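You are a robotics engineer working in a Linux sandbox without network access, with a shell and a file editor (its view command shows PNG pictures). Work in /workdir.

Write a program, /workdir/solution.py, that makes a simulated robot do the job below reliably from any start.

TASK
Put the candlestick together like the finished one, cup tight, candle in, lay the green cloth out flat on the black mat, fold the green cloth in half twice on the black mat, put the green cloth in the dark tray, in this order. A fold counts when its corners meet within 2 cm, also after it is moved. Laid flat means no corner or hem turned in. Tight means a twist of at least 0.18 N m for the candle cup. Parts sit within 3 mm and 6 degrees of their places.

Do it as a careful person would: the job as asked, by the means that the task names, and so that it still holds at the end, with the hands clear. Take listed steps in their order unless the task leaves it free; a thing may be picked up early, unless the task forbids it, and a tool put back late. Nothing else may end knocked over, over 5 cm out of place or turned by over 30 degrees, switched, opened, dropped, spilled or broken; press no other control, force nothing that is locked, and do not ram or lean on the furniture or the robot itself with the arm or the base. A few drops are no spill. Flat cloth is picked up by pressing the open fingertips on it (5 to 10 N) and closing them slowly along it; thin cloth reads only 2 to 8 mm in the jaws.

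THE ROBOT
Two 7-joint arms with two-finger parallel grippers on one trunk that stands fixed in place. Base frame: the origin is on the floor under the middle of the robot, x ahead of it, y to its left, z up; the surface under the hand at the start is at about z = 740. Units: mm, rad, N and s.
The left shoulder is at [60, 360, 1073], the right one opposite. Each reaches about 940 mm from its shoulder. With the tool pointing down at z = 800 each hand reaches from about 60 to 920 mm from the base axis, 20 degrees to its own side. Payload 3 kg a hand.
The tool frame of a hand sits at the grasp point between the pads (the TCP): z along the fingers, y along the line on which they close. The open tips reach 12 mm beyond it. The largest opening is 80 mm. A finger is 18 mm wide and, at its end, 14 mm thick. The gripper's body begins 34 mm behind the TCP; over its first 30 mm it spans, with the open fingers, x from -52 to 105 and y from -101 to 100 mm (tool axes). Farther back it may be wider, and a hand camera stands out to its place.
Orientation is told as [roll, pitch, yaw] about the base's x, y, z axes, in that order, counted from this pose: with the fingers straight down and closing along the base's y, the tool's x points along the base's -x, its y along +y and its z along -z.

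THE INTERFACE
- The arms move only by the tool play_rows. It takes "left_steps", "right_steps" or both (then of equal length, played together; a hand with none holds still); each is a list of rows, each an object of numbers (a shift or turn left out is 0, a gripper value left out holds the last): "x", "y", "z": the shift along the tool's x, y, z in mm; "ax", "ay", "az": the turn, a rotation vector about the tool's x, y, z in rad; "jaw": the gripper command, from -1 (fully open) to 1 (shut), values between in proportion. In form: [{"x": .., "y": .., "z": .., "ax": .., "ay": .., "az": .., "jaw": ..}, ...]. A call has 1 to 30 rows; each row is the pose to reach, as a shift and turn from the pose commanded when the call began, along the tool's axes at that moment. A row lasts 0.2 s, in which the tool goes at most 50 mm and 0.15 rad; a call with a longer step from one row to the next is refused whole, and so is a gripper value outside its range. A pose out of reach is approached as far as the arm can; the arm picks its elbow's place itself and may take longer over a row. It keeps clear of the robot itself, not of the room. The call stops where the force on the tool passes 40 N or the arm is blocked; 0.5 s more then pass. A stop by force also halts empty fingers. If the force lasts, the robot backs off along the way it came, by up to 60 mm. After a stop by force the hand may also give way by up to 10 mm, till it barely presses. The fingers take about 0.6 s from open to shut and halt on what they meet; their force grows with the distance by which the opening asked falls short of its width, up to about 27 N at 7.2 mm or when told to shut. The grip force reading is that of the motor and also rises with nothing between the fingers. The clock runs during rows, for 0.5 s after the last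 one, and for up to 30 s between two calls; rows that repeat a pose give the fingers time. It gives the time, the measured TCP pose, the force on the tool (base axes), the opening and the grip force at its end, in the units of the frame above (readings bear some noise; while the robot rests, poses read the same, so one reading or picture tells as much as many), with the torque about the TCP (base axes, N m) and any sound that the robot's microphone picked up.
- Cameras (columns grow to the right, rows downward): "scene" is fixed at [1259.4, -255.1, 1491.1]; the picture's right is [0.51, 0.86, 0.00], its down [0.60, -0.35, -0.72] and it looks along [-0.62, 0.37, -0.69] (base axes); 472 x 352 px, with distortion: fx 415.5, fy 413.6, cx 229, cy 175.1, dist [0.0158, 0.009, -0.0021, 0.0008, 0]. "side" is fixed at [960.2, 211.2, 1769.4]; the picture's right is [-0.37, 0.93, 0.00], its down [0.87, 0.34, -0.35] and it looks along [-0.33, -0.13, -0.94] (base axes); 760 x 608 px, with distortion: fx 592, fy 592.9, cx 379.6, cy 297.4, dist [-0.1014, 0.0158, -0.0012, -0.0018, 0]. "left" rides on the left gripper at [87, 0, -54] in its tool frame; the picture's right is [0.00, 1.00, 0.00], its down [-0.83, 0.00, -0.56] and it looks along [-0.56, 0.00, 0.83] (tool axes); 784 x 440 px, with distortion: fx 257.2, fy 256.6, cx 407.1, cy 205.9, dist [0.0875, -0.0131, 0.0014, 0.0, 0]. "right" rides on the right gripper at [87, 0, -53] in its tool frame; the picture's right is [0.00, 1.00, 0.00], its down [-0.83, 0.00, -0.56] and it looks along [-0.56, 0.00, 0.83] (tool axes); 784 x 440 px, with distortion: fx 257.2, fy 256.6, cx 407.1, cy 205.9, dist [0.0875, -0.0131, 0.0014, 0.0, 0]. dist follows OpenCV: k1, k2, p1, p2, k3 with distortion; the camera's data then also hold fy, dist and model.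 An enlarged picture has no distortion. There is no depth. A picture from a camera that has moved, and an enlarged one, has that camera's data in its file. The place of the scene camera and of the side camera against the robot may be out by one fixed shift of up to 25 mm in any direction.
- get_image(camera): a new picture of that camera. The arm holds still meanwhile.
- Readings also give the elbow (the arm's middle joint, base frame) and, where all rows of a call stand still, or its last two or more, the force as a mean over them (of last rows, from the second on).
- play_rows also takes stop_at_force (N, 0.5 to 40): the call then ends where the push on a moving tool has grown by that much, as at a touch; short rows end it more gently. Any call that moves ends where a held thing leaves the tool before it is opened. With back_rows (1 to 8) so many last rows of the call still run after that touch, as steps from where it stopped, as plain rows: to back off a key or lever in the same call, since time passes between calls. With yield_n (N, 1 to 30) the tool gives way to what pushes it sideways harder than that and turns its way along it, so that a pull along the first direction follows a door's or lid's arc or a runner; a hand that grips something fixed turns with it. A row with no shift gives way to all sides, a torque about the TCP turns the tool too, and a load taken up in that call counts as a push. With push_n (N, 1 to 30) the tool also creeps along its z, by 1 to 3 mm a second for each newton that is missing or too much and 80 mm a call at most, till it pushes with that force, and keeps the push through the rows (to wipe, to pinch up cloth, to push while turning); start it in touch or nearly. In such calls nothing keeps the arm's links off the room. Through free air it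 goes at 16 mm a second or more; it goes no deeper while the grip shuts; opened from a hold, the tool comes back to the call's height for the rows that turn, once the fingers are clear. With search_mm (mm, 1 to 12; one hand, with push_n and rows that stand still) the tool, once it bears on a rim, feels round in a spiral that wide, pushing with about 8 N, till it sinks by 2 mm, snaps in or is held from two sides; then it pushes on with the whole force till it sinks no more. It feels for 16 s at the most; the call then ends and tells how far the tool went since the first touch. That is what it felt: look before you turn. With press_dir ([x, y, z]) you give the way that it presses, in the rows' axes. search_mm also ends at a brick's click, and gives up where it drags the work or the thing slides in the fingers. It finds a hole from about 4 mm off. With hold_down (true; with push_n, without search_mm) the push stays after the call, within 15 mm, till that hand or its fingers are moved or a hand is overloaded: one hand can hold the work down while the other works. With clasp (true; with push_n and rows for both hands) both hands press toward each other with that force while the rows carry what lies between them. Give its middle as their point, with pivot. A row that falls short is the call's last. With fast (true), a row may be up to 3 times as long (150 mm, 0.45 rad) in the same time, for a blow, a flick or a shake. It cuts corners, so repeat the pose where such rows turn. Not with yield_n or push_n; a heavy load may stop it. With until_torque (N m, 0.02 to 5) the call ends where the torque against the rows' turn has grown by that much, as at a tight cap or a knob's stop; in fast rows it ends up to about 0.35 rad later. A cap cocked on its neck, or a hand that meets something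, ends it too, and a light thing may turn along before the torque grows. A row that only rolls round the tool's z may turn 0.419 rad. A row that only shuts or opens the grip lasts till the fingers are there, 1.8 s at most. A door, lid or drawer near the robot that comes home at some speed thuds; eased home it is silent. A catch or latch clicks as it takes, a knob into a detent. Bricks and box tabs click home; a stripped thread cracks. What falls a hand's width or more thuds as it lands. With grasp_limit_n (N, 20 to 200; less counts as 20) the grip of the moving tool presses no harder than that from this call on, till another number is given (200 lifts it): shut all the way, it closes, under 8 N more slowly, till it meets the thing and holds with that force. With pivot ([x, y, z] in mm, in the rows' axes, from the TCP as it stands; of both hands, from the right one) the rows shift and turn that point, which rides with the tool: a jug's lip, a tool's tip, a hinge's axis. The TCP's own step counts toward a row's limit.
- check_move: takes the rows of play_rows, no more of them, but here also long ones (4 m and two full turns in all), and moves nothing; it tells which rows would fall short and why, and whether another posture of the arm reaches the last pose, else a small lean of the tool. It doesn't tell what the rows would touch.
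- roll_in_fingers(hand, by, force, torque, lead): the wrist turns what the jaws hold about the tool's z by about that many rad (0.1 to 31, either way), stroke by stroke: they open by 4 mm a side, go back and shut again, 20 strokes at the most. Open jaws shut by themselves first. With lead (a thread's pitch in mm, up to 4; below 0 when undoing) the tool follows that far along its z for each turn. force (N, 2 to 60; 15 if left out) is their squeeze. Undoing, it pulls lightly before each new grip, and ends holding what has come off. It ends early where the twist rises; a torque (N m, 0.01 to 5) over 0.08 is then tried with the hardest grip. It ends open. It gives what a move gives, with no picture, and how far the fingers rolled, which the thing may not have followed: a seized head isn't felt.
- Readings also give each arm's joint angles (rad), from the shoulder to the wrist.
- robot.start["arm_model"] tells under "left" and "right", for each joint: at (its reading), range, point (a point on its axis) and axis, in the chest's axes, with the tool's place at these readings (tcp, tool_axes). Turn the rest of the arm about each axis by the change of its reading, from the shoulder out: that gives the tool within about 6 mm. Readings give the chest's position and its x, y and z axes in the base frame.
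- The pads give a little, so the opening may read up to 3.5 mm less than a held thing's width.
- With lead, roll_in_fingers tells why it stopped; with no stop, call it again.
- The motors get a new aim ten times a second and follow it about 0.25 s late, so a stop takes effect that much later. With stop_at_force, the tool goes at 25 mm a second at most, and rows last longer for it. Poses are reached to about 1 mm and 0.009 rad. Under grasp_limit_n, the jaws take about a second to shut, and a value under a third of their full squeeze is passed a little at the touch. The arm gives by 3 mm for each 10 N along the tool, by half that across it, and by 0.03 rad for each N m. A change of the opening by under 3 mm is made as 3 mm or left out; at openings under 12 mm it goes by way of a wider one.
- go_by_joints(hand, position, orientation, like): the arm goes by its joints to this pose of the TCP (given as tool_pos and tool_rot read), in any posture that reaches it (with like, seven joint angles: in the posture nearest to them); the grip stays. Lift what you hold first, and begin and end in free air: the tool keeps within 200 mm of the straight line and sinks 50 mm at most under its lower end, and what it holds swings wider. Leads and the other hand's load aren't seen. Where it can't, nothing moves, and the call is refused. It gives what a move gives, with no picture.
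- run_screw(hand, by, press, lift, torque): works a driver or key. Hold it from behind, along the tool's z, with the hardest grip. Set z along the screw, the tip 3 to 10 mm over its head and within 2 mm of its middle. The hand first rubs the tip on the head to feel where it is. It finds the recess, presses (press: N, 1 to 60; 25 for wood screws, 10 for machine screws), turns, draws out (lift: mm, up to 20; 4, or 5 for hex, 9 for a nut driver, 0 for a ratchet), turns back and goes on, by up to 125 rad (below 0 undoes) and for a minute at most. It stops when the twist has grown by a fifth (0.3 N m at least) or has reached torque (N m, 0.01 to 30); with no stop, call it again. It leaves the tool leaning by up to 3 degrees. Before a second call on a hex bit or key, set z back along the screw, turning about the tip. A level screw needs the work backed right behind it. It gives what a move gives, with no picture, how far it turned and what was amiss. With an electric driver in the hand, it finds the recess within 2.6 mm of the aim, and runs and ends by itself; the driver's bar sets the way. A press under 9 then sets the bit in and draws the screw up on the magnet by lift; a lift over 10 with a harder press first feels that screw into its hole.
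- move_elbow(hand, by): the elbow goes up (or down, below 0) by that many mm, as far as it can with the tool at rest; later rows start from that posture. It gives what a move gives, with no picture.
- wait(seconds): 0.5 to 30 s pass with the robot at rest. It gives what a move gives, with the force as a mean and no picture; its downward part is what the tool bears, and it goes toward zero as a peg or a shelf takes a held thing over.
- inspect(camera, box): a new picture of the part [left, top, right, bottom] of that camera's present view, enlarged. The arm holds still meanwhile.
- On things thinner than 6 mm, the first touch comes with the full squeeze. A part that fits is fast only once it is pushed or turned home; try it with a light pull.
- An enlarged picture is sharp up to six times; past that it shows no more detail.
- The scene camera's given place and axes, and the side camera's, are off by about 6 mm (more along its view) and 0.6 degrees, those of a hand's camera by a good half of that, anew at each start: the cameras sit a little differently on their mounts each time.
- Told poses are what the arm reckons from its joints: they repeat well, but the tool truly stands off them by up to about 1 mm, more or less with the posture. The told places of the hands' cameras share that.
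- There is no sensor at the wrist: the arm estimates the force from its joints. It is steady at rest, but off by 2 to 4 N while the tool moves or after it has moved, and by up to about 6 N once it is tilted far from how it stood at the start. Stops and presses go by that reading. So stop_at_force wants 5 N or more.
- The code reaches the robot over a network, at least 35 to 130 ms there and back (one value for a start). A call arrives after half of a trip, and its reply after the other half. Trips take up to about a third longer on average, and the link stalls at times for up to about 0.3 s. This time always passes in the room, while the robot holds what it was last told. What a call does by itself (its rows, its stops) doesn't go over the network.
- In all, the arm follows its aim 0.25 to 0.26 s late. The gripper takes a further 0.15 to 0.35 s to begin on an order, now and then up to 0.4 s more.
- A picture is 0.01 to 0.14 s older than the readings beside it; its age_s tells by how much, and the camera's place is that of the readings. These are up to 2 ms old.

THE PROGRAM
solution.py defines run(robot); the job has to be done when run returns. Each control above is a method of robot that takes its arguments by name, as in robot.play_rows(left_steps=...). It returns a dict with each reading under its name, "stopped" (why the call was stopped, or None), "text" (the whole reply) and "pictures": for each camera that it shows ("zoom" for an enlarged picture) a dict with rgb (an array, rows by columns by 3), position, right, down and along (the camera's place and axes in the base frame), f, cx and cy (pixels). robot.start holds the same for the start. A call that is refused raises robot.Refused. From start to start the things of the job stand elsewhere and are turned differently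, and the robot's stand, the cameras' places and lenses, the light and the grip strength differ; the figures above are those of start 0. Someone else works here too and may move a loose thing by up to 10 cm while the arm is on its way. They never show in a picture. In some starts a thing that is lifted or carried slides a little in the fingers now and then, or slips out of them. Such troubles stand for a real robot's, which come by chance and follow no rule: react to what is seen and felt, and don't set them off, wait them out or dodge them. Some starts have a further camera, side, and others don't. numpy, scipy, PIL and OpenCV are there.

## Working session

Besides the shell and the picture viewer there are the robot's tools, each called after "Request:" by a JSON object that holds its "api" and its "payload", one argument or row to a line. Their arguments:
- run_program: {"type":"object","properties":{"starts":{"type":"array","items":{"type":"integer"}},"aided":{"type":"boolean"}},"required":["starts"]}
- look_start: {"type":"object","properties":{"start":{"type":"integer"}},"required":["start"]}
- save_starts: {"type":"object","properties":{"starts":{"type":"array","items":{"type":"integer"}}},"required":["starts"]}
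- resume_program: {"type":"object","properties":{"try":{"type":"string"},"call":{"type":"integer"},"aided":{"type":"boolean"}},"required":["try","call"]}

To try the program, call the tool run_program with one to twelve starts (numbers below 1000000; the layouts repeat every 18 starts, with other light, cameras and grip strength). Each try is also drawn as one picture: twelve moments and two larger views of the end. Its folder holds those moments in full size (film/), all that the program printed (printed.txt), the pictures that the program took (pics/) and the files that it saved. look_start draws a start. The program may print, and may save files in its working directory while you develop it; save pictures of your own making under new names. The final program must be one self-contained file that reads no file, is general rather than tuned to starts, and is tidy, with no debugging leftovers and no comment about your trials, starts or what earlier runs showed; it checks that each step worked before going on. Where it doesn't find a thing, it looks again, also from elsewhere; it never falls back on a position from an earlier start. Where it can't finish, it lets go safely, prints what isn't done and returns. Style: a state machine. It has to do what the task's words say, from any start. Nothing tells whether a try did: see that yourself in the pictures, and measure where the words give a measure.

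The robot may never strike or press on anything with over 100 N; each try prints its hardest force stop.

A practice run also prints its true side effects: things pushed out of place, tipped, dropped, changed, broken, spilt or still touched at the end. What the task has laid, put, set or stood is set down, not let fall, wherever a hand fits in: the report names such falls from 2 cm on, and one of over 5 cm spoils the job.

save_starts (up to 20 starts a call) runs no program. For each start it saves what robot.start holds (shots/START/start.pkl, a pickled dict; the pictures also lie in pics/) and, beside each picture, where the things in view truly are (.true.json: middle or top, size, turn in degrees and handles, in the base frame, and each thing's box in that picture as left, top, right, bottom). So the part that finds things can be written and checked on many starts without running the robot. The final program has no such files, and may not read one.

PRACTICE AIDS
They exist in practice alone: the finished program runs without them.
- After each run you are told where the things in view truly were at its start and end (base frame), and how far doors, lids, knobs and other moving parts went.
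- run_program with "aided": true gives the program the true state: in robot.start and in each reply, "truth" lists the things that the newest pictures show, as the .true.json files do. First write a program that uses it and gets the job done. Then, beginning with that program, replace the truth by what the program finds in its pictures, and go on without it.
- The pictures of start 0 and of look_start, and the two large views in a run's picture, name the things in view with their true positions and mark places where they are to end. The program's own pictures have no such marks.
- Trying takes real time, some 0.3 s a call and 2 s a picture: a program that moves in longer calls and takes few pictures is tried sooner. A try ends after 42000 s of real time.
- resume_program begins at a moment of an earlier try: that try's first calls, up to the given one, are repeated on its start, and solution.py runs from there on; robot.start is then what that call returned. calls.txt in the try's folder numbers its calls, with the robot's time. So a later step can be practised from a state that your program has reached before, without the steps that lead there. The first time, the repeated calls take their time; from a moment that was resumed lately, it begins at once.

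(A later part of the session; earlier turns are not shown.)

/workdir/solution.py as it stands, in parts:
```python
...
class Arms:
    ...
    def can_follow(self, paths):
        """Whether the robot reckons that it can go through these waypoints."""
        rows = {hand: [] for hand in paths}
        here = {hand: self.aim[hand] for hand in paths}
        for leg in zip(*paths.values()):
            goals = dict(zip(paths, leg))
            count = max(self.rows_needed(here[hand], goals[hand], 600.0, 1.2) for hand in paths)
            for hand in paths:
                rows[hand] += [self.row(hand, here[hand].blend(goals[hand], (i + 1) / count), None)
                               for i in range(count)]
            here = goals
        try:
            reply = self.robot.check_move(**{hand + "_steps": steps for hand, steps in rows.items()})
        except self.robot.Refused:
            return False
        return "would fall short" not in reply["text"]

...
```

```bash
cd /workdir; cat src/50_bench.py; cat dev/lib.py dev/dbg.py; sed -n 1,60p dev/stick1.py | head -80
```

```text
# ---------------------------------------------------------------------------------------------------------------
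# Keeping clear of things
# ---------------------------------------------------------------------------------------------------------------

def hand_points(pose, opening, solids=slice(None)):
    return pose.place(np.concatenate(hand_skin(4 * math.ceil(opening / 4))[solids]))


def forearm_points(hand, pose):
    """The underside of the wrist and of the forearm, with the elbow up."""
    wrist = wrist_of(hand, pose)
    span = min(norm(wrist - SHOULDER[hand]), ARM_SPAN)
    line = unit(wrist - SHOULDER[hand])
    along = (UPPER_ARM ** 2 - FOREARM ** 2 + span ** 2) / (2 * span)
    elbow = SHOULDER[hand] + along * line + math.sqrt(max(UPPER_ARM ** 2 - along ** 2, 0)) * unit(UP - line[2] * line)
    spine = np.r_[np.linspace(pose.point - WRIST_BACK * pose.axes[:, 2], wrist, 5), np.linspace(wrist, elbow, 16)]
    aside = at(left_of(unit(line[:2])), 0.0)
    rib = np.array([88.0 * math.cos(a) * aside - 64.0 * math.sin(a) * UP for a in np.linspace(0, math.pi, 11)])
    return (spine[:, None] + rib).reshape(-1, 3)


def gap_between_hands(poses, opening):
    left, right = (hand_points(poses[hand], opening)[::2] for hand in HANDS)
    return min(float(KDTree(left).query(right, distance_upper_bound=60.0)[0].min()), 60.0)


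class Bench:
    """What is known of the table, and how the hands get about above it."""

    CRUISE = 320.0  # over the table: above all that stands within reach

    def __init__(self, robot):
        self.arms = Arms(robot)
        self.table_z = TABLE_GUESS
        self.mat = self.tray = None
        self.grid = Grid((400, -750), (1150, 850), 5.0)
        self.top = np.ones(self.grid.shape, bool)  # where the table is
        self.heights = np.zeros(self.grid.shape)  # of the things that are not to be moved
        self.padded = []  # the same and the tray's rim, with ever wider margins
        self.standing = {}  # the job's things, each as upright cylinders: (place, radius, height)

    @property
    def mat_z(self):
        return self.table_z + MAT_THICKNESS

    def spot(self, place):
        """The point of the table top, the mat or the tray's floor at a place."""
        if self.tray.outside(place) < 0:
            return at(place, self.table_z + TRAY_FLOOR)
        return at(place, self.mat_z if self.mat.outside(place) < 0 else self.table_z)

    def room(self, points, ignore=()):
        """The least distance from these points to the things on the table, up to 30 mm."""
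        height = points[:, 2] - self.table_z
        least = 30.0
        for margin, heights in self.padded:
            if np.any(height < self.grid.lookup(heights, points, -99.0)):
                least = margin - 5.0
                break
        for name, cylinders in self.standing.items():
            for place, radius, top in () if name in ignore else cylinders:
                aside, above = np.linalg.norm(points[:, :2] - place, axis=1) - radius, height - top
                distance = np.hypot(np.maximum(aside, 0), np.maximum(above, 0)) + np.minimum(np.maximum(aside, above), 0)
                least = min(least, float(distance.min()))
        return least

    def note_tray(self, tray):
        self.tray, outside = tray, tray.outside(self.grid.xy)
        heights = np.where((outside < 2.5) & (outside > -7.5), TRAY_RIM, self.heights)
        self.padded = [(margin, np.where(tall > 0, tall + margin, -99.0)) for margin in (0.0, 5.0, 10.0, 20.0, 30.0)
                       for tall in [cv2.dilate(heights, disc(margin / self.grid.cell))]]

    def room_for(self, hand, pose, opening, ignore=()):
        return self.room(np.r_[hand_points(pose, opening), forearm_points(hand, pose)], ignore)

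    def free_places(self, radius, wish, enough, ignore=()):
        """Places on the bare table for a round thing, best first: with enough room round it, and near a wish."""
        bare = self.top & (self.padded[0][1] < 0) & (self.mat.outside(self.grid.xy) > 0)
        room = (ndimage.distance_transform_edt(bare) - 0.5) * self.grid.cell
        for name, cylinders in self.standing.items():
            for place, wide, _ in () if name in ignore else cylinders:
                room = np.minimum(room, np.linalg.norm(self.grid.xy - place, axis=-1) - wide)
        places, room = self.grid.xy[room > radius + 4.0], room[room > radius + 4.0] - radius
        return places[np.argsort(0.05 * np.linalg.norm(places - wish, axis=1) - np.minimum(room, enough))]

    def resting(self, pose, opening, z, hover=0.0):
        """The pose raised or lowered till the fingertips hover over a plane, the rest of the hand clear of it."""
        tips = hand_points(pose, opening, slice(2))[:, 2].min() - z - hover
        body = hand_points(pose, opening, slice(2, None))[:, 2].min() - z - 6.0
        return pose.moved(-UP * min(tips, body))

    def aloft(self, hand, point, yaw):
        pose = within_reach(hand, at(point, self.table_z + self.CRUISE), yaw, most=1.0)
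        if pose is None:
            raise Setback("a place is out of reach")
        return pose

    def rise(self, *hands):
        """Straight up to cruising height."""
        low = [hand for hand in hands if self.arms.aim[hand].point[2] < self.table_z + self.CRUISE - 15.0]
        paths = {}
        for hand in low:
            here = self.arms.aim[hand]
            top = here.at_height(self.table_z + self.CRUISE)
            paths[hand] = [drawn_in(hand, here.blend(top, 0.4)), drawn_in(hand, top, 10.0)]
        if paths:
            self.arms.follow(paths, step=44.0)

    def parking(self, hand, yaw=None):
        side = 310.0 if hand == "left" else -390.0
        middle = 90.0 if self.mat is None else self.mat.centre[1]
        return Pose((530.0, middle + side, self.table_z + self.CRUISE), self.arms.aim[hand].yaw if yaw is None else yaw)

    def park(self, *hands):
        self.rise(*hands)
        away = [hand for hand in hands if norm(self.arms.aim[hand].point - self.parking(hand).point) > 20.0]
        paths = {}
        for hand in away:
            spot = self.parking(hand)
            low, high = heading(hand, spot.point) + np.array(YAW_RANGE[hand])
            paths[hand] = [self.parking(hand, np.clip(spot.yaw, low, high))]
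        if paths:
            self.arms.follow(paths, step=44.0)

    def cruise(self, hand, pose, **options):
        """Up, and across to a pose at cruising height; wide turns are made on the spot, where they go faster."""
        self.rise(hand)
        here = self.arms.aim[hand]
        turn = pose.yaw - here.yaw
        on_the_way = max(norm(pose.point - here.point) / 44.0 * Arms.TURN_PER_ROW - norm(pose.lean - here.lean), 0.3)
        first = here.turned(turn - math.copysign(on_the_way, turn))
        path = [first, pose] if abs(turn) > on_the_way + 0.5 and yaw_allowed(hand, first) else [pose]
        if self.arms.move(hand, *path, step=44.0, **options):
            raise Setback("the " + hand + " hand was stopped on its way")

    def overhead(self, hand, point, height=400.0):
        """The pose from which the hand's camera looks straight down on a point."""
        for lean in np.arange(0.4, 0.75, 0.05):
            pose = Pose(np.zeros(3), math.pi if hand == "right" else -math.pi, (lean, 0.0))
            pose = pose.to(at(point, self.table_z + height) - pose.place([87.0, 0.0, -54.0]))
            if reach_left(hand, pose) > 8.0:
                return pose
        return self.overhead(hand, point - 20.0 * way(heading(hand, point)), height)

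    def looks_from(self, hand, poses):
        self.park(*(other for other in HANDS if other != hand))
        views = []
        for pose in poses:
            self.cruise(hand, pose, width=80.0)
            views.append(self.arms.look(hand))
        return views

    def look_beside_mat(self, shift):
        """Views from all round of the table on the right of the mat."""
        middle = self.mat.centre + shift
        poses = [self.aloft("right", middle + offset, yaw) for offset, yaw in
                 (((-10, -150), -1.2), ((-130, -130), 0.0), ((-130, -360), 0.0), ((-90, -650), 1.4))]
        return self.looks_from("right", poses + [self.overhead("right", middle + [30, -310], 385.0)])

    def find_mat(self):
        views = [self.arms.look(hand) for hand in HANDS]
        for hand, yaw in itertools.product(HANDS, (0.0, -0.9, 0.9)):
            self.mat = find_mat(views, self.table_z)
            if self.mat:
                return views
            views += self.looks_from(hand, [self.parking(hand, yaw)])
        raise Setback("the black mat is not to be seen")

    def touch_mat(self, views):
        """Feel the table's height, on a part of the mat that is in plain view."""
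        arms, grid = self.arms, self.grid
        bare = seen_as(lambda view: black(view) & ~cloth_pixels(view), views, grid, self.mat_z)
        room = grid.cell * ndimage.distance_transform_edt(bare & (self.mat.outside(grid.xy) < 0))
        merit = np.minimum(room, 40.0) - 0.02 * np.linalg.norm(grid.xy - self.mat.place([-140.0, -40.0]), axis=-1)
        spot = grid.xy[np.unravel_index(np.argmax(merit), grid.shape)]
        touching = Pose(at(spot, self.mat_z + TIP), -1.1)
        self.cruise("right", self.aloft("right", spot, touching.yaw), width=0.0)
        arms.move("right", touching.moved(UP * 25.0))
        stopped = arms.move("right", touching.moved(-UP * 20.0), step=3.0, stop_at_force=8.0)
        felt = arms.pose("right").point[2] - TIP - MAT_THICKNESS
        self.rise("right")
        if not stopped:
            raise Setback("the table was not felt")
        self.table_z = felt

    def survey(self, shift):
        """Find the mat, the tray and all that stands about, and how the cameras sit.  Gives the parts' stances."""
        self.rise(*HANDS)
        views = self.find_mat()
        middle = self.mat.centre + shift
        views += self.looks_from("left", [self.overhead("left", middle + [-15, 40]),
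                                          self.aloft("left", middle + [-150, 300], 0.0)])
        self.park("left")
        self.touch_mat(views)
        beside = self.look_beside_mat(shift)
        views += beside + self.looks_from("right", [self.overhead("right", middle + [-15, -20]),
                                                    self.aloft("right", middle + [-20, -170], 1.57)])
        self.mat, self.arms.camera_error = fit_mat_and_cameras(views, self.mat, self.table_z)
        tray = find_tray(views, self.table_z)
        if tray is None:
            raise Setback("the dark tray is not to be seen")
        self.top, heights = map_table(views, self.mat, self.grid, self.table_z)
        parts = find_parts(beside, PARTS, self.table_z)
        for part, stance in parts.items():
            heights[np.linalg.norm(self.grid.xy - stance.place, axis=-1) < part.radius + 16.0] = 0.0
        heights[tray.outside(self.grid.xy) < 15.0] = 0.0
        self.heights = np.where(heights > 180.0, 280.0, heights)
        self.note_tray(tray)
        return parts

    def check_tray(self):
        """See from where the left hand is whether the tray is still in its place, and follow it if not."""
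        seen = find_tray([self.arms.look("left")], self.table_z)
        if seen is None or norm(seen.centre - self.tray.centre) > 15.0:
            above = self.overhead("left", (seen or self.tray).centre)
            self.note_tray(find_tray(self.looks_from("left", [above]), self.table_z) or self.tray)
import time as _time, sys as _sys, traceback as _tb
STARTS=[[546.9, 179.5, 1081.0], [503.3, 237.9, 984.0], [531.1, 264.3, 994.3], [599.8, 357.1, 1027.2], [628.7, 208.8, 1005.8], [649.5, 241.4, 1083.2], [544.0, 266.3, 1034.1], [646.2, 227.4, 1089.8], [591.4, 168.0, 984.3], [476.9, 203.0, 1015.7], [470.5, 206.8, 1028.1], [578.8, 224.2, 1091.5], [488.5, 215.4, 990.8], [652.1, 199.1, 1008.7], [555.9, 170.2, 1036.3], [479.8, 198.8, 1085.2], [625.7, 274.0, 1054.8], [611.1, 245.1, 990.0]]
def which(robot): return int(np.argmin(np.linalg.norm(np.array(STARTS)-robot.start['left_tool_pos'],axis=1)))
np.set_printoptions(suppress=True,precision=1,linewidth=200)
_T0=_time.time()
def log(*a):
    with open('log.txt','a') as f: print(*a,file=f)
class Spy:
    def __init__(s,robot):
        s.r=robot; s.start=robot.start; s.Refused=robot.Refused; s.n=0; s.truth={}; s.clock=0; s.note(robot.start)
    def note(s,r):
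        if r.get('truth'): s.truth={t['name']:t for t in r['truth']}
    def __getattr__(s,name):
        f=getattr(s.r,name)
        def g(**k):
            s.n+=1; r=f(**k); s.note(r); s.clock=r.get('clock',s.clock)
            opts={a:b for a,b in k.items() if not a.endswith('_steps')}
            line=f'  #{s.n} {name} {opts} t={s.clock} rt={_time.time()-_T0:.0f}'
            for h in HANDS:
                if h+'_steps' in k and h+'_tool_pos' in r: line+=f" |{h[0]} n{len(k[h+'_steps'])} {r[h+'_tool_pos']} {r[h+'_tool_rot']} F{r[h+'_ft_force']} T{r[h+'_torque']} w{r[h+'_width']} g{r[h+'_gripper_force']}"
            extra=[l for l in r['text'].split('\n') if l and not l.startswith(('clock','left_','right_','chest','left joints','right joints'))]
            if name not in('get_image','inspect') and extra: line+=' >> '+' / '.join(extra)[:400]
            log(line); return r
        return g
def resumed(robot):
    spy=Spy(robot)
    if not all(h in robot.start.get('pictures',{}) for h in HANDS):
        pics={h:spy.get_image(camera=h)['pictures'][h] for h in HANDS}
        spy.start=dict(robot.start,pictures=pics)
    return spy
_shots=[0]
def top_picture(spy,view,shape,label,z):
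    t=spy.truth.get('green cloth',{}); L=CLOTH_SIDE
    log(label,'area',round(shape.area/L/L,2),'truth',t.get('own_corners'),t.get('lies_open')); r=Rectangle.around(shape.outline); log('RECT',_shots[0]+1,spy.n,r.centre,r.size,round(r.yaw,2),round(shape.area/r.size.prod(),3),'top',t.get('top_z'))
    im=np.ascontiguousarray(view.sample(at(shape.grid.xy,z)))
    px=lambda p:tuple(int(q) for q in (np.asarray(p)[:2]-shape.grid.low)[::-1])
    tips=shape.tips()
    for p in tips: cv2.circle(im,px(p.point),7,(255,0,0))
    for p in t.get('own_corners',[]): cv2.drawMarker(im,px(p),(255,0,255),cv2.MARKER_TILTED_CROSS,7)
    im=np.ascontiguousarray(im[::-1,::-1][110:-110,110:-110])
    for p in tips:
        if p.likeness>0.4: u,v=px(p.point); cv2.putText(im,f'{p.likeness*10:.0f}',(549-u+6,549-v+6),0,0.6,(255,255,0),2)
    cv2.putText(im,f"{label} {shape.area/L/L:.2f} {t.get('lies_open')} #{spy.n}",(3,20),0,0.7,(255,255,0),2)
    _shots[0]+=1; cv2.imwrite(f'top_{_shots[0]:02d}.png',im[:,:,::-1])
def watch_cloth(spy):
    init=Shape.__init__
    def keep(self,view,z,*a): self.view=view; self.z=z; init(self,view,z,*a)
    Shape.__init__=keep
    def wrapm(name,after):
        f=getattr(ClothWork,name)
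        def g(self,*a,**k):
            log('>',name,*[x for x in a if isinstance(x,(str,float))]); r=f(self,*a,**k); after(self,a,r); return r
        setattr(ClothWork,name,g)
    wrapm('look',lambda s,a,r: (top_picture(spy,r.view,r,getattr(s,'label',''),r.z),setattr(s,'label','again')))
    wrapm('pinch',lambda s,a,r: log('pinched',{h:(s.arms.width(h),g.pose.point[:2],g.inward,round(g.pose.yaw,1)) for h,g in a[0].items()}))
    wrapm('stretch',lambda s,a,r: log('span',round(r)))
    wrapm('close_on',lambda s,a,r: log('closed',{h:(s.arms.width(h),s.arms.reading[h+'_gripper_force']) for h in a[0]}))
def quick_survey(b):
    a=b.arms
    views=[a.view(a.reading['pictures'][h],h) for h in HANDS]
    b.mat=find_mat(views,b.table_z); c=b.mat.centre
    b.park('left','right')
    for p in [b.overhead('left',c+[-15,20]),Pose(at(c+[-60,230],1060),-1.57)]:
        b.cruise('left',p); views.append(a.look('left'))
    b.park('left')
    for p in [Pose(at(c+[-130,-130],1060),0),Pose(at(c+[-20,-170],1060),1.57),b.overhead('right',c+[-15,-20])]:
        b.cruise('right',p); views.append(a.look('right'))
    b.mat,a.camera_error=fit_mat_and_cameras(views,b.mat,b.table_z)
    log('mat',b.mat,{h:np.r_[e[:3],e[3:]*1000] for h,e in a.camera_error.items()})
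    b.note_tray(Rectangle(c+[-5,310],np.array([225.,225]),0)); b.top=b.grid.xy[...,0]>560
def clear_foot(b,spy,foot):
    a=b.arms; S=np.array([612.,b.mat.centre[1]-435]); y=0.3
    b.cruise('right',Pose(at(foot,1060),y),width=30); a.move('right',Pose(at(foot,866),y)); a.jaws(0,'right')
    a.move('right',Pose(at(foot,1000),y),Pose(at(S,1000),y),Pose(at(S,872),y),step=30); a.move('right',Pose(at(S,866),y),step=3); a.jaws(40,'right'); b.rise('right')
    b.standing['foot']=[(S,46,26),(S,4,141)]
def side_shot(spy,b,name,pts):
    a=b.arms; b.park('right'); p=np.mean(pts,0)
    b.cruise('left',Pose(at(p+[-215,0],1060),-math.pi,(0.45,0)),width=80); a.move('left',Pose(at(p+[-125,0],810),-math.pi,(0.45,0)))
    v=a.zoom('left',np.r_[at(pts,740),at(pts,790)]); cv2.imwrite(f'side_{name}.png',v.rgb[:,:,::-1]); b.rise('left')
NAMES={'foot':'candlestick foot','ball':'brass ball','stem':'brass stem','collar':'brass collar','drip pan':'drip pan','cup':'candle cup','candle':'red candle'}
def watch_stick(spy,w):
    global locate,locate_any_way_up
    def wrapfit(inner):
        def spied(views,*a):
            r=inner(views,*a); w.last=r; return r
        return spied
    locate=wrapfit(locate); locate_any_way_up=wrapfit(locate_any_way_up)
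    sight=w.sight
    def s2(part,reach,*a):
        g=w.stances[part].place
        try: return sight(part,reach,*a)
        finally:
            f,st=w.last; b=st.place; t=spy.truth.get(NAMES[part.name],{})
            log('SIGHT',spy.n,part.name,len(w.stack),f'z{w.hand.point[2]:.0f} yaw{w.hand.yaw:.2f} fit {f:.2f} at {b[0]:.2f} {b[1]:.2f} moved {b[0]-g[0]:.2f} {b[1]-g[1]:.2f} lean {st.tilt:.2f} {angle_of(st.lean):.2f} truth',t.get('centre'),t.get('tilt'),t.get('yaw'))
    w.sight=s2
    for n in ('pick','set_down','lower','true_up_camera','find','turn_cup'):
        def g(*a,n=n,f=getattr(w,n),**k):
            log('>',n,getattr(a[0],'name','') if a else ''); r=f(*a,**k)
            log('<',n,f't={spy.clock}',(r.pose.point,round(r.pose.yaw,2),r.pose.lean,r.opening,'room',round(r.room,1),'right',round(norm(r.righting),2),'w',w.width) if n=='pick' else '',
                round(w.bottom(),1) if n=='lower' else '',(r,round(w.screwed,2),round(w.hand.point[2],1)) if n=='turn_cup' else '',
                ' '.join(f"{p.name}{s.place}"+(f'L{s.tilt:.2f},{angle_of(s.lean):.2f}' if s.tilt else '') for p,s in w.stances.items()) if n=='find' else ''); return r
        setattr(w,n,g)
def begin(spy,b,w):
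    for p,st in b.survey().items(): w.note(p,st.place,st.lean)
    log('mat',b.mat,{h:np.r_[e[:3],e[3:]*1000] for h,e in b.arms.camera_error.items()}); log('table',b.table_z,b.tray,'t',spy.clock)
def do(w,steps,most=6):
    fails=0; lost=False
    while steps and fails<most:
        try:
            if lost: w.put_back(); w.find(); lost=False
            steps[0](); steps.pop(0)
        except Setback as e:
            fails+=1; log('SETBACK',e); print('SETBACK',e); lost=True
    return not steps
def all_steps(w): return [w.stand_foot]+[lambda p=p:w.thread(p) for p in (BALL,STEM,COLLAR,PAN)]+[w.set_on_cup,w.tighten_cup,w.put_in_candle]
def side_look(b,w):
    p=w.stances[FOOT].place; b.cruise('right',Pose(at(p+[30,200],1060),-1.45),width=80); b.arms.zoom('right',at(p,740)+rings([(0,60),(260,30)],8)); b.arms.look('right')
```

```bash
cd /workdir; tail -45 runs/017*/solution.py; cat runs/017*/printed.txt; grep -n "check_move" runs/017*/log.txt | cut -c1-330 | sed -n '41,200p' | sed 's/another posture of the arm reaches the last pose/AP/g; s/would fall short/WFS/g'
```

```text
    """hands span apart; angle = direction from the right hand to the left; cameras outward, leaning apart"""
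    d=way(angle)
    return {'left':Pose(at(centre+d*span/2,z),angle-math.pi,-leans[0]*d),'right':Pose(at(centre-d*span/2,z),angle,leans[1]*d)}


def run(robot):
    spec,spy,b,w=restore(robot); a=b.arms
    s=w.look('left',b.mat.centre+[-60,0],360.); report(spy,'strip'); r=Rectangle.around(s.outline); print(r)
    b.park('left','right')
    def ask(centre,angle,span,leans):
        p=pair(b,centre,b.mat_z+12,angle,span,leans); d=way(angle)
        if min(reach_left(h,q) for h,q in p.items())<0: return 'r'
        up={h:q.moved(UP*170+at(d*sg*90,0)) for (h,q),sg in zip(p.items(),(1,-1))}
        return 'Y' if a.can_follow({h:[up[h],p[h].moved(UP*100),p[h]] for h in HANDS}) else '.'
    L=[(0,0),(.1,.1),(.2,.2),(.3,.3),(.4,.4),(.5,.5),(0.2,0),(0,.2),(.4,0),(0,.4),(.5,.2),(.2,.5)]
    print(L)
    res={}
    for ang in (180,150,120,90,60,30,0):
        res[ang]=''.join(ask(r.centre+[abs(math.sin(math.radians(ang)))*40,0],math.radians(ang),118.,l) for l in L); print(ang,res[ang])
    ok=[(max(l)+0.1*sum(l),ang,l) for ang in (180,0) for l,c in zip(L,res[ang]) if c=='Y']
    if not ok: return
    _,ang,leans=min(ok); print('use',ang,leans)
    try:
        angle=math.radians(ang)+r.yaw; d=way(angle); span=118.
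        far='right' if ang else 'left'; near='left' if ang else 'right'
        p={h:b.resting(q,50.,b.mat_z) for h,q in pair(b,r.centre,b.mat_z+12,angle,span,leans).items()}
        up={h:drawn_in(h,q.moved(UP*170+at(d*sg*90,0))) for (h,q),sg in zip(p.items(),(1,-1))}
        print(a.follow({h:[up[h],p[h].moved(UP*100),p[h].moved(UP*16)] for h in HANDS},width=50.),a.fell_short)
        for h in (far,near):
            a.move(h,p[h].moved(UP*6),step=10.)
            sh=[0]*4+[.25,.5,1]
            a.play({h:[a.aim[h]]*7},{h:[(1-x)*50 for x in sh]},push_n=8.,grasp_limit_n=200.); a.jaws(0.,h)
            a.move(h,p[h].moved(UP*12),step=6.)
            peek(spy,b,'pinch '+h,at(r.centre,760),330.,('scene','side'))
        mid=lambda: (a.aim['left'].point+a.aim['right'].point)/2
        go=lambda stops,step: print(a.follow({h:[pair(b,np.array(c),b.mat_z+z,an,span+2,leans)[h] for c,z,an in stops] for h in HANDS},step=step),a.fell_short,end=' ')
        go([(r.centre,185,angle)],25.); peek(spy,b,'hang',mid()-UP*70)
        y=b.mat.centre[1]; out=w.before_table
        go([((out,y),185,math.pi/2)],25.); peek(spy,b,'out',mid()-UP*70)
        go([((out,y),75,math.pi/2),((out+90,y),55,math.pi/2),((705,y),30,math.pi/2),((735,y),24,math.pi/2)],20.); peek(spy,b,'laid',mid()-[70,0,0],cams=('scene','side'))
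        a.jaws(32.,*HANDS); peek(spy,b,'open',mid()-[70,0,0])
        a.follow({h:[a.aim[h].moved(UP*60),a.aim[h].moved(UP*200+[0,sg*120,0])] for h,sg in zip(HANDS,(1,-1))},step=25.)
        peek(spy,b,'off',(665,y,750),cams=('scene','side'))
        s=w.look('left',np.array([665.,y]),300.)
    except Exception: print(_tb.format_exc()[-400:])
strip D2 298 D3 298 [[621,-66,2],[616,-64,1],[615,232,10],[620,231,6]]
Rectangle(centre=array([687.4,  84.2]), size=array([151., 303.]), yaw=0.0)
[(0, 0), (0.1, 0.1), (0.2, 0.2), (0.3, 0.3), (0.4, 0.4), (0.5, 0.5), (0.2, 0), (0, 0.2), (0.4, 0), (0, 0.4), (0.5, 0.2), (0.2, 0.5)]
180 rrrrrrrrrrrr
150 rrrrrrrrrrrr
120 YYYrrrYYYrYr
90 YYYYYYYYYYYY
60 YYYYYYYYYYYY
30 .....r...Yr.
0 ....rr..r.r.
51:  #47 check_move {} t=218.2 rt=1134 >> left hand WFS: row 2, 3 (row 2: the arm is stretched; short by 32.0 mm and 0.035 rad; AP)
52:  #48 check_move {} t=218.2 rt=1138 >> left hand WFS: row 2 (row 2: the arm would meet the other arm; short by 23.0 mm and 0.0 rad; AP) / right hand WFS: row 2 (row 2: the arm would meet the other arm; short by 13.0 mm and 0.052 rad; another posture of th
53:  #49 check_move {} t=218.2 rt=1141 >> left hand WFS: row 2, 3 (row 2: the arm is stretched; short by 46.0 mm and 0.0 rad; AP) / right hand WFS: row 2, 3 (row 2: the arm would meet the other arm; short by 14.0 mm and 0.052 rad; another posture of the arm 
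54:  #50 check_move {} t=218.2 rt=1144 >> left hand WFS: row 2, 3 (row 2: the arm is stretched; short by 67.0 mm and 0.035 rad; AP) / right hand WFS: row 3 (row 3: the arm would meet the other arm; short by 67.0 mm and 0.0 rad; another posture of the arm rea
55:  #51 check_move {} t=218.2 rt=1146 >> left hand WFS: row 2, 3 (row 2: the arm is stretched; short by 87.0 mm and 0.052 rad; AP)
56:  #52 check_move {} t=218.2 rt=1149 >> left hand WFS: row 2, 3 (row 2: the arm is stretched; short by 67.0 mm and 0.035 rad; AP) / right hand WFS: row 2, 3 (row 2: the arm would meet the other arm; short by 11.0 mm and 0.052 rad; another posture of the ar
57:  #53 check_move {} t=218.2 rt=1152 >> left hand WFS: row 2, 3 (row 2: the arm is stretched; short by 23.0 mm and 0.0 rad; AP) / right hand WFS: row 2, 3 (row 2: the arm would meet the other arm; short by 11.0 mm and 0.052 rad; another posture of the arm 
58:  #54 check_move {} t=218.2 rt=1156 >> left hand WFS: row 2, 3 (row 2: the arm is stretched; short by 23.0 mm and 0.0 rad; AP) / right hand WFS: row 3 (row 3: the arm would meet the other arm; short by 20.0 mm and 0.0 rad; another posture of the arm reach
59:  #55 check_move {} t=218.2 rt=1157 >> left hand WFS: row 2, 3 (row 2: the arm is stretched; short by 67.0 mm and 0.035 rad; AP)
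```

```bash
cd /workdir; timeout 200 python tools/meas.py 021 | grep -o "<F2[^>]*>\( <[a-z][a-z][^>]*>\)*" ; echo; timeout 200 python tools/meas.py 016 2>&1 | tail -3; cat runs/020*/printed.txt runs/019*/printed.txt; sed -n '/def stow/,$p' /tmp/src_021/70_cloth.py; head -5 dev/res.py; cat tools/build.py
```

```text
<F2 m22 D62/65> <sm m22 D62/65>
<F2 m29 D27/27> <sm m28 D27/27>
<F2 m25 D43/43> <sm m27 D43/43>
<F2 m12 D26/26> <sm m12 D24/24> <st m11 D23/23> <sm m12 D23/23>
<F2 m5 D6/12> <sm m6 D6/12> <st m10 D4/15> <sm m9 D4/14>
<F2 m9 D9/10> <sm m9 D8/9> <st m14 D6/8> <sm m16 D6/8>
<F2 m14 D20/20> <sm m14 D21/21> <st m23 D28/28> <sm m22 D28/28>
<F2 m5 D29/29> <sm m6 D29/29> <st m7 D24/24> <sm m8 D24/24>
<F2 m43 D40/42>
<F2 m29 D39/43> <sm m29 D39/43>
<F2 m18 D36/38> <sm m18 D36/38>
<F2 m10 D24/32> <sm m10 D22/30> <st m8 D17/28> <sm m8 D17/28>
<F2 m77 D129/129>
<F2 m20 D43/44> <sm m16 D44/45>

strip D2 298 D3 298 [[621,-66,2],[616,-64,1],[615,232,10],[620,231,6]]
close_on w5.5,32.0 D2 285 D3 285 [[635,-61,2],[630,-59,1],[627,224,10],[631,223,6]]
close_on w3.4,32.0 D2 235 D3 235 [[629,-35,2],[625,-33,1],[624,200,10],[628,199,7]]
carry w3.4,32.0 D2 30 D3 30 [[629,73,49],[624,66,57],[617,95,56],[628,91,50]]
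carry w3.4,32.0 D2 30 D3 32 [[491,56,46],[493,71,55],[516,73,55],[512,63,50]]
carry w3.4,32.0 D2 14 D3 14 [[531,76,2],[528,79,3],[541,83,-1],[533,73,-1]]
carry w3.4,32.0 D2 14 D3 14 [[685,94,5],[683,93,6],[677,105,1],[688,97,1]]
packet D2 13 D3 13 [[685,95,5],[683,94,6],[677,105,1],[688,98,1]]
close_on w7.8,32.0 D2 14 D3 14 [[687,122,5],[685,122,7],[678,130,1],[689,122,1]]
carry w7.8,32.0 D2 8 D3 8 [[688,245,2],[686,245,3],[684,249,1],[690,244,1]]
carry w7.8,32.0 D2 6 D3 7 [[687,318,8],[687,317,10],[684,319,4],[690,318,5]]
tray w80.1,32.0 D2 6 D3 6 [[687,318,8],[686,318,10],[684,319,4],[690,317,5]]
strip D2 298 D3 298 [[621,-66,2],[616,-64,1],[615,232,10],[620,231,6]]
edge pinch w5.5,32.0 D2 289 D3 289 [[635,-62,2],[630,-61,1],[628,227,10],[632,226,6]]
shifted w44.5,32.0 D2 290 D3 290 [[635,-63,2],[630,-61,1],[628,227,10],[632,226,6]]
pinch w3.9,32.0 D2 245 D3 245 [[629,-37,2],[625,-36,1],[627,208,10],[630,207,6]]
hang w3.9,32.0 D2 28 D3 29 [[630,75,46],[626,75,50],[619,101,52],[629,95,49]]
out w3.6,32.0 D2 27 D3 28 [[512,55,47],[511,49,52],[489,41,54],[494,54,49]]
edge w3.6,32.0 D2 17 D3 19 [[521,48,-48],[520,44,-44],[506,40,-39],[510,49,-44]]
laid w3.6,32.0 D2 8 D3 14 [[618,54,3],[623,49,4],[619,46,15],[617,54,9]]
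open w31.7,32.0 D2 8 D3 14 [[618,54,3],[623,49,4],[619,47,15],[617,55,9]]
off w80.1,32.0 D2 10 D3 15 [[618,54,3],[623,49,4],[623,46,15],[618,55,10]]
    def stow(self, shape):
        """The left hand takes the packet by its last fold and draws it over the rim into the tray."""
        bench, tray = self.bench, self.bench.tray
        _, _, far, near = shape.corners()
        inward = left_of(unit(near - far))
        grip = self.left_grip((far + near) / 2 + (self.STOW_OPENING / 2 - self.OUTSIDE) * inward, inward, self.STOW_OPENING)
        self.pinch({"left": grip})
        yaw = grip.pose.yaw + wrap(angle_of(-tray.axes[1]) - angle_of(inward))
        rim = -tray.size[1] / 2
        end = rim + 30.0 + CLOTH_SIDE / 2 - self.TUCK
        for stops in (((rim - 25.0, 62.0), (rim + 45.0, 62.0)), ((end - 20.0, 45.0), (end, 34.0))):
            self.carry({"left": [self.reaching("left", at(tray.place([0.0, along]), bench.mat_z + height), yaw)
                                 for along, height in stops]}, 15.0)
        self.release(["left"], z=bench.table_z + TRAY_FLOOR, hover=16.0, widest=24.0, stroke=at(20.0 * tray.axes[1], 10.0))
def restore(robot):
    t=min(STATES,key=lambda t:abs(t-robot.start['clock'])); spec,c,E=STATES[t]; c=np.array(c); log('STATE',spec,robot.start['clock'])
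    spy=Spy(robot); r=spy.wait(seconds=0.5); pics={h:spy.get_image(camera=h)['pictures'][h] for h in HANDS}; spy.start=dict(r,pictures=pics)
    b=Bench(spy); watch_cloth(spy); w=ClothWork(b); b.mat=Rectangle(c,np.array([360.,360]),0.); b.arms.camera_error={h:np.array(e) for h,e in E.items()}
    b.tray=Rectangle(c+[-5,310],np.array([225.,225]),0); o=b.tray.outside(b.grid.xy); b.note_heights(np.where((o<0)&(o>-8),25.0,0.0)); b.top=b.grid.xy[...,0]>545
import sys,glob
parts=sorted(glob.glob('/workdir/src/*.py'))+[f'/workdir/dev/{a}.py' for a in sys.argv[1:]]
s=''.join(open(p).read().rstrip('\n')+'\n\n\n' for p in parts).rstrip('\n')+'\n'
compile(s,'solution.py','exec')
open('/workdir/solution.py','w').write(s); print(len(s.split('\n')),'lines')

import symtable,builtins
_src=open('/workdir/solution.py').read(); _t=symtable.symtable(_src,'s','exec')
_top={s.get_name() for s in _t.get_symbols() if s.is_assigned() or s.is_imported() or s.is_namespace()}|set(dir(builtins))
def _walk(t):
    for s in t.get_symbols():
        if s.is_referenced() and s.is_global() and s.get_name() not in _top: print('UNDEFINED',s.get_name(),'in',t.get_name())
    for c in t.get_children(): _walk(c)
_walk(_t)
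if 'run' not in _top: print('NO run')
```

```bash
cd /workdir; cat tools/toy.py | head -150; cat tools/dry_job.py
```

```text
# whole job on the stand-in; the cloth is a drawn rectangle that jumps from step to step
exec(open('/workdir/tools/fake3.py').read())
for d in 'lib dbg stick1 full'.split(): exec(open(f'/workdir/dev/{d}.py').read())
import time
class Fake4(Fake3):
    clothy=False; V=0
    def put(s,x,y,a,b,t=0.03): s.rect=Rectangle(np.array([x,y+s.dy],float),np.array([a,b],float),t)
    def play_rows(s,**k):
        if not s.clothy: r=super().play_rows(**k)
        else:
            s.held=2.5; r=Fake.play_rows(s,**k); b=s.job.bench
            for h in HANDS:
                if h+'_steps' in k:
                    P=s.P[h]; w=r[h+'_width']; z=hand_points(P,w)[:,2].min()-742; room=b.room_for(h,P,w)
                    if s.V or z<-1 or room<4: print('  ',h[0],P.point.round(),round(P.yaw,2),P.lean,'w',round(w),'low',round(z),'room',round(room))
        r['clock']=round(s.t,1); return r
    def render(s,h,box=None):
        c=super().render(h,box); v=View(c,h); im=c['rgb']; yy,xx=np.mgrid[:440,:784]; G=v.on_plane(np.c_[xx.ravel(),yy.ravel()],746.).reshape(440,784,3)
        m=s.rect.outside(G)<0; im[m]=(60,150,100); im[m&((s.rect.local(G)[...,0]+s.rect.size[0]/2)%48.7<9.5)]=(215,215,210); return c
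for k in map(int,sys.argv[2:]):
    if os.path.exists('log.txt'): os.remove('log.txt')
    rng=np.random.default_rng(k); drops={} if k<18 else {p:rng.choice(p.falls) for p in rng.choice(np.array(PARTS[1:],object),2,replace=False)}
    r=Fake4(k%18,drops=drops,seed=k); r.V=int(sys.argv[1])>1; r.put(760,120,120,140,0.5); t=time.process_time()
    spy,job=watched(r); r.job=job; w=job.cloth; w.stretch=lambda *a:262.; seq=iter([(750,90,190,200,.3),(745,80,292,292)]*9); bad=[1]
    def after(name,then):
        f=getattr(w,name)
        def g(*a): r.clothy=True; print('CLOTH',name,round(r.t)); f(*a); then()
        setattr(w,name,g)
    after('open_further',lambda: r.put(*next(seq))); after('fold_first',lambda: r.put(686,85,150,296)); after('smooth',lambda:0)
    after('fold_second',lambda: r.put(715,90,152,152)); after('stow',lambda: r.put(755,392,*((170,175) if bad and bad.pop() else (152,152))))
    sh=w.shake_out; w.shake_out=lambda s,tips:(sh(s,tips),tips or r.put(760,120,150,170,0.5))
    if int(sys.argv[1]):
        job.survey(); job.steps_done=1; r.clothy=True; r.at={p:b+[0,-900,0] for p,b in r.at.items()}; job.bench.standing={'foot':[(np.array([610,-390+r.dy]),46,26),(np.array([610,-390+r.dy]),27,246)]}
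        job.survey=lambda:State.JUDGE_OPEN_CLOTH
    job.run(); os.rename('log.txt',f'log{k}.txt')
    print(k,job.steps_done,'sim',round(r.t),'calls',r.n,'cpu',round(time.process_time()-t),'site',r.at[FOOT][:2],[round(b[2]-740) for b in r.at.values()],{a:round(b) for a,b in r.worst.items() if b<12},flush=True)cat: tools/toy.py: No such file or directory
```

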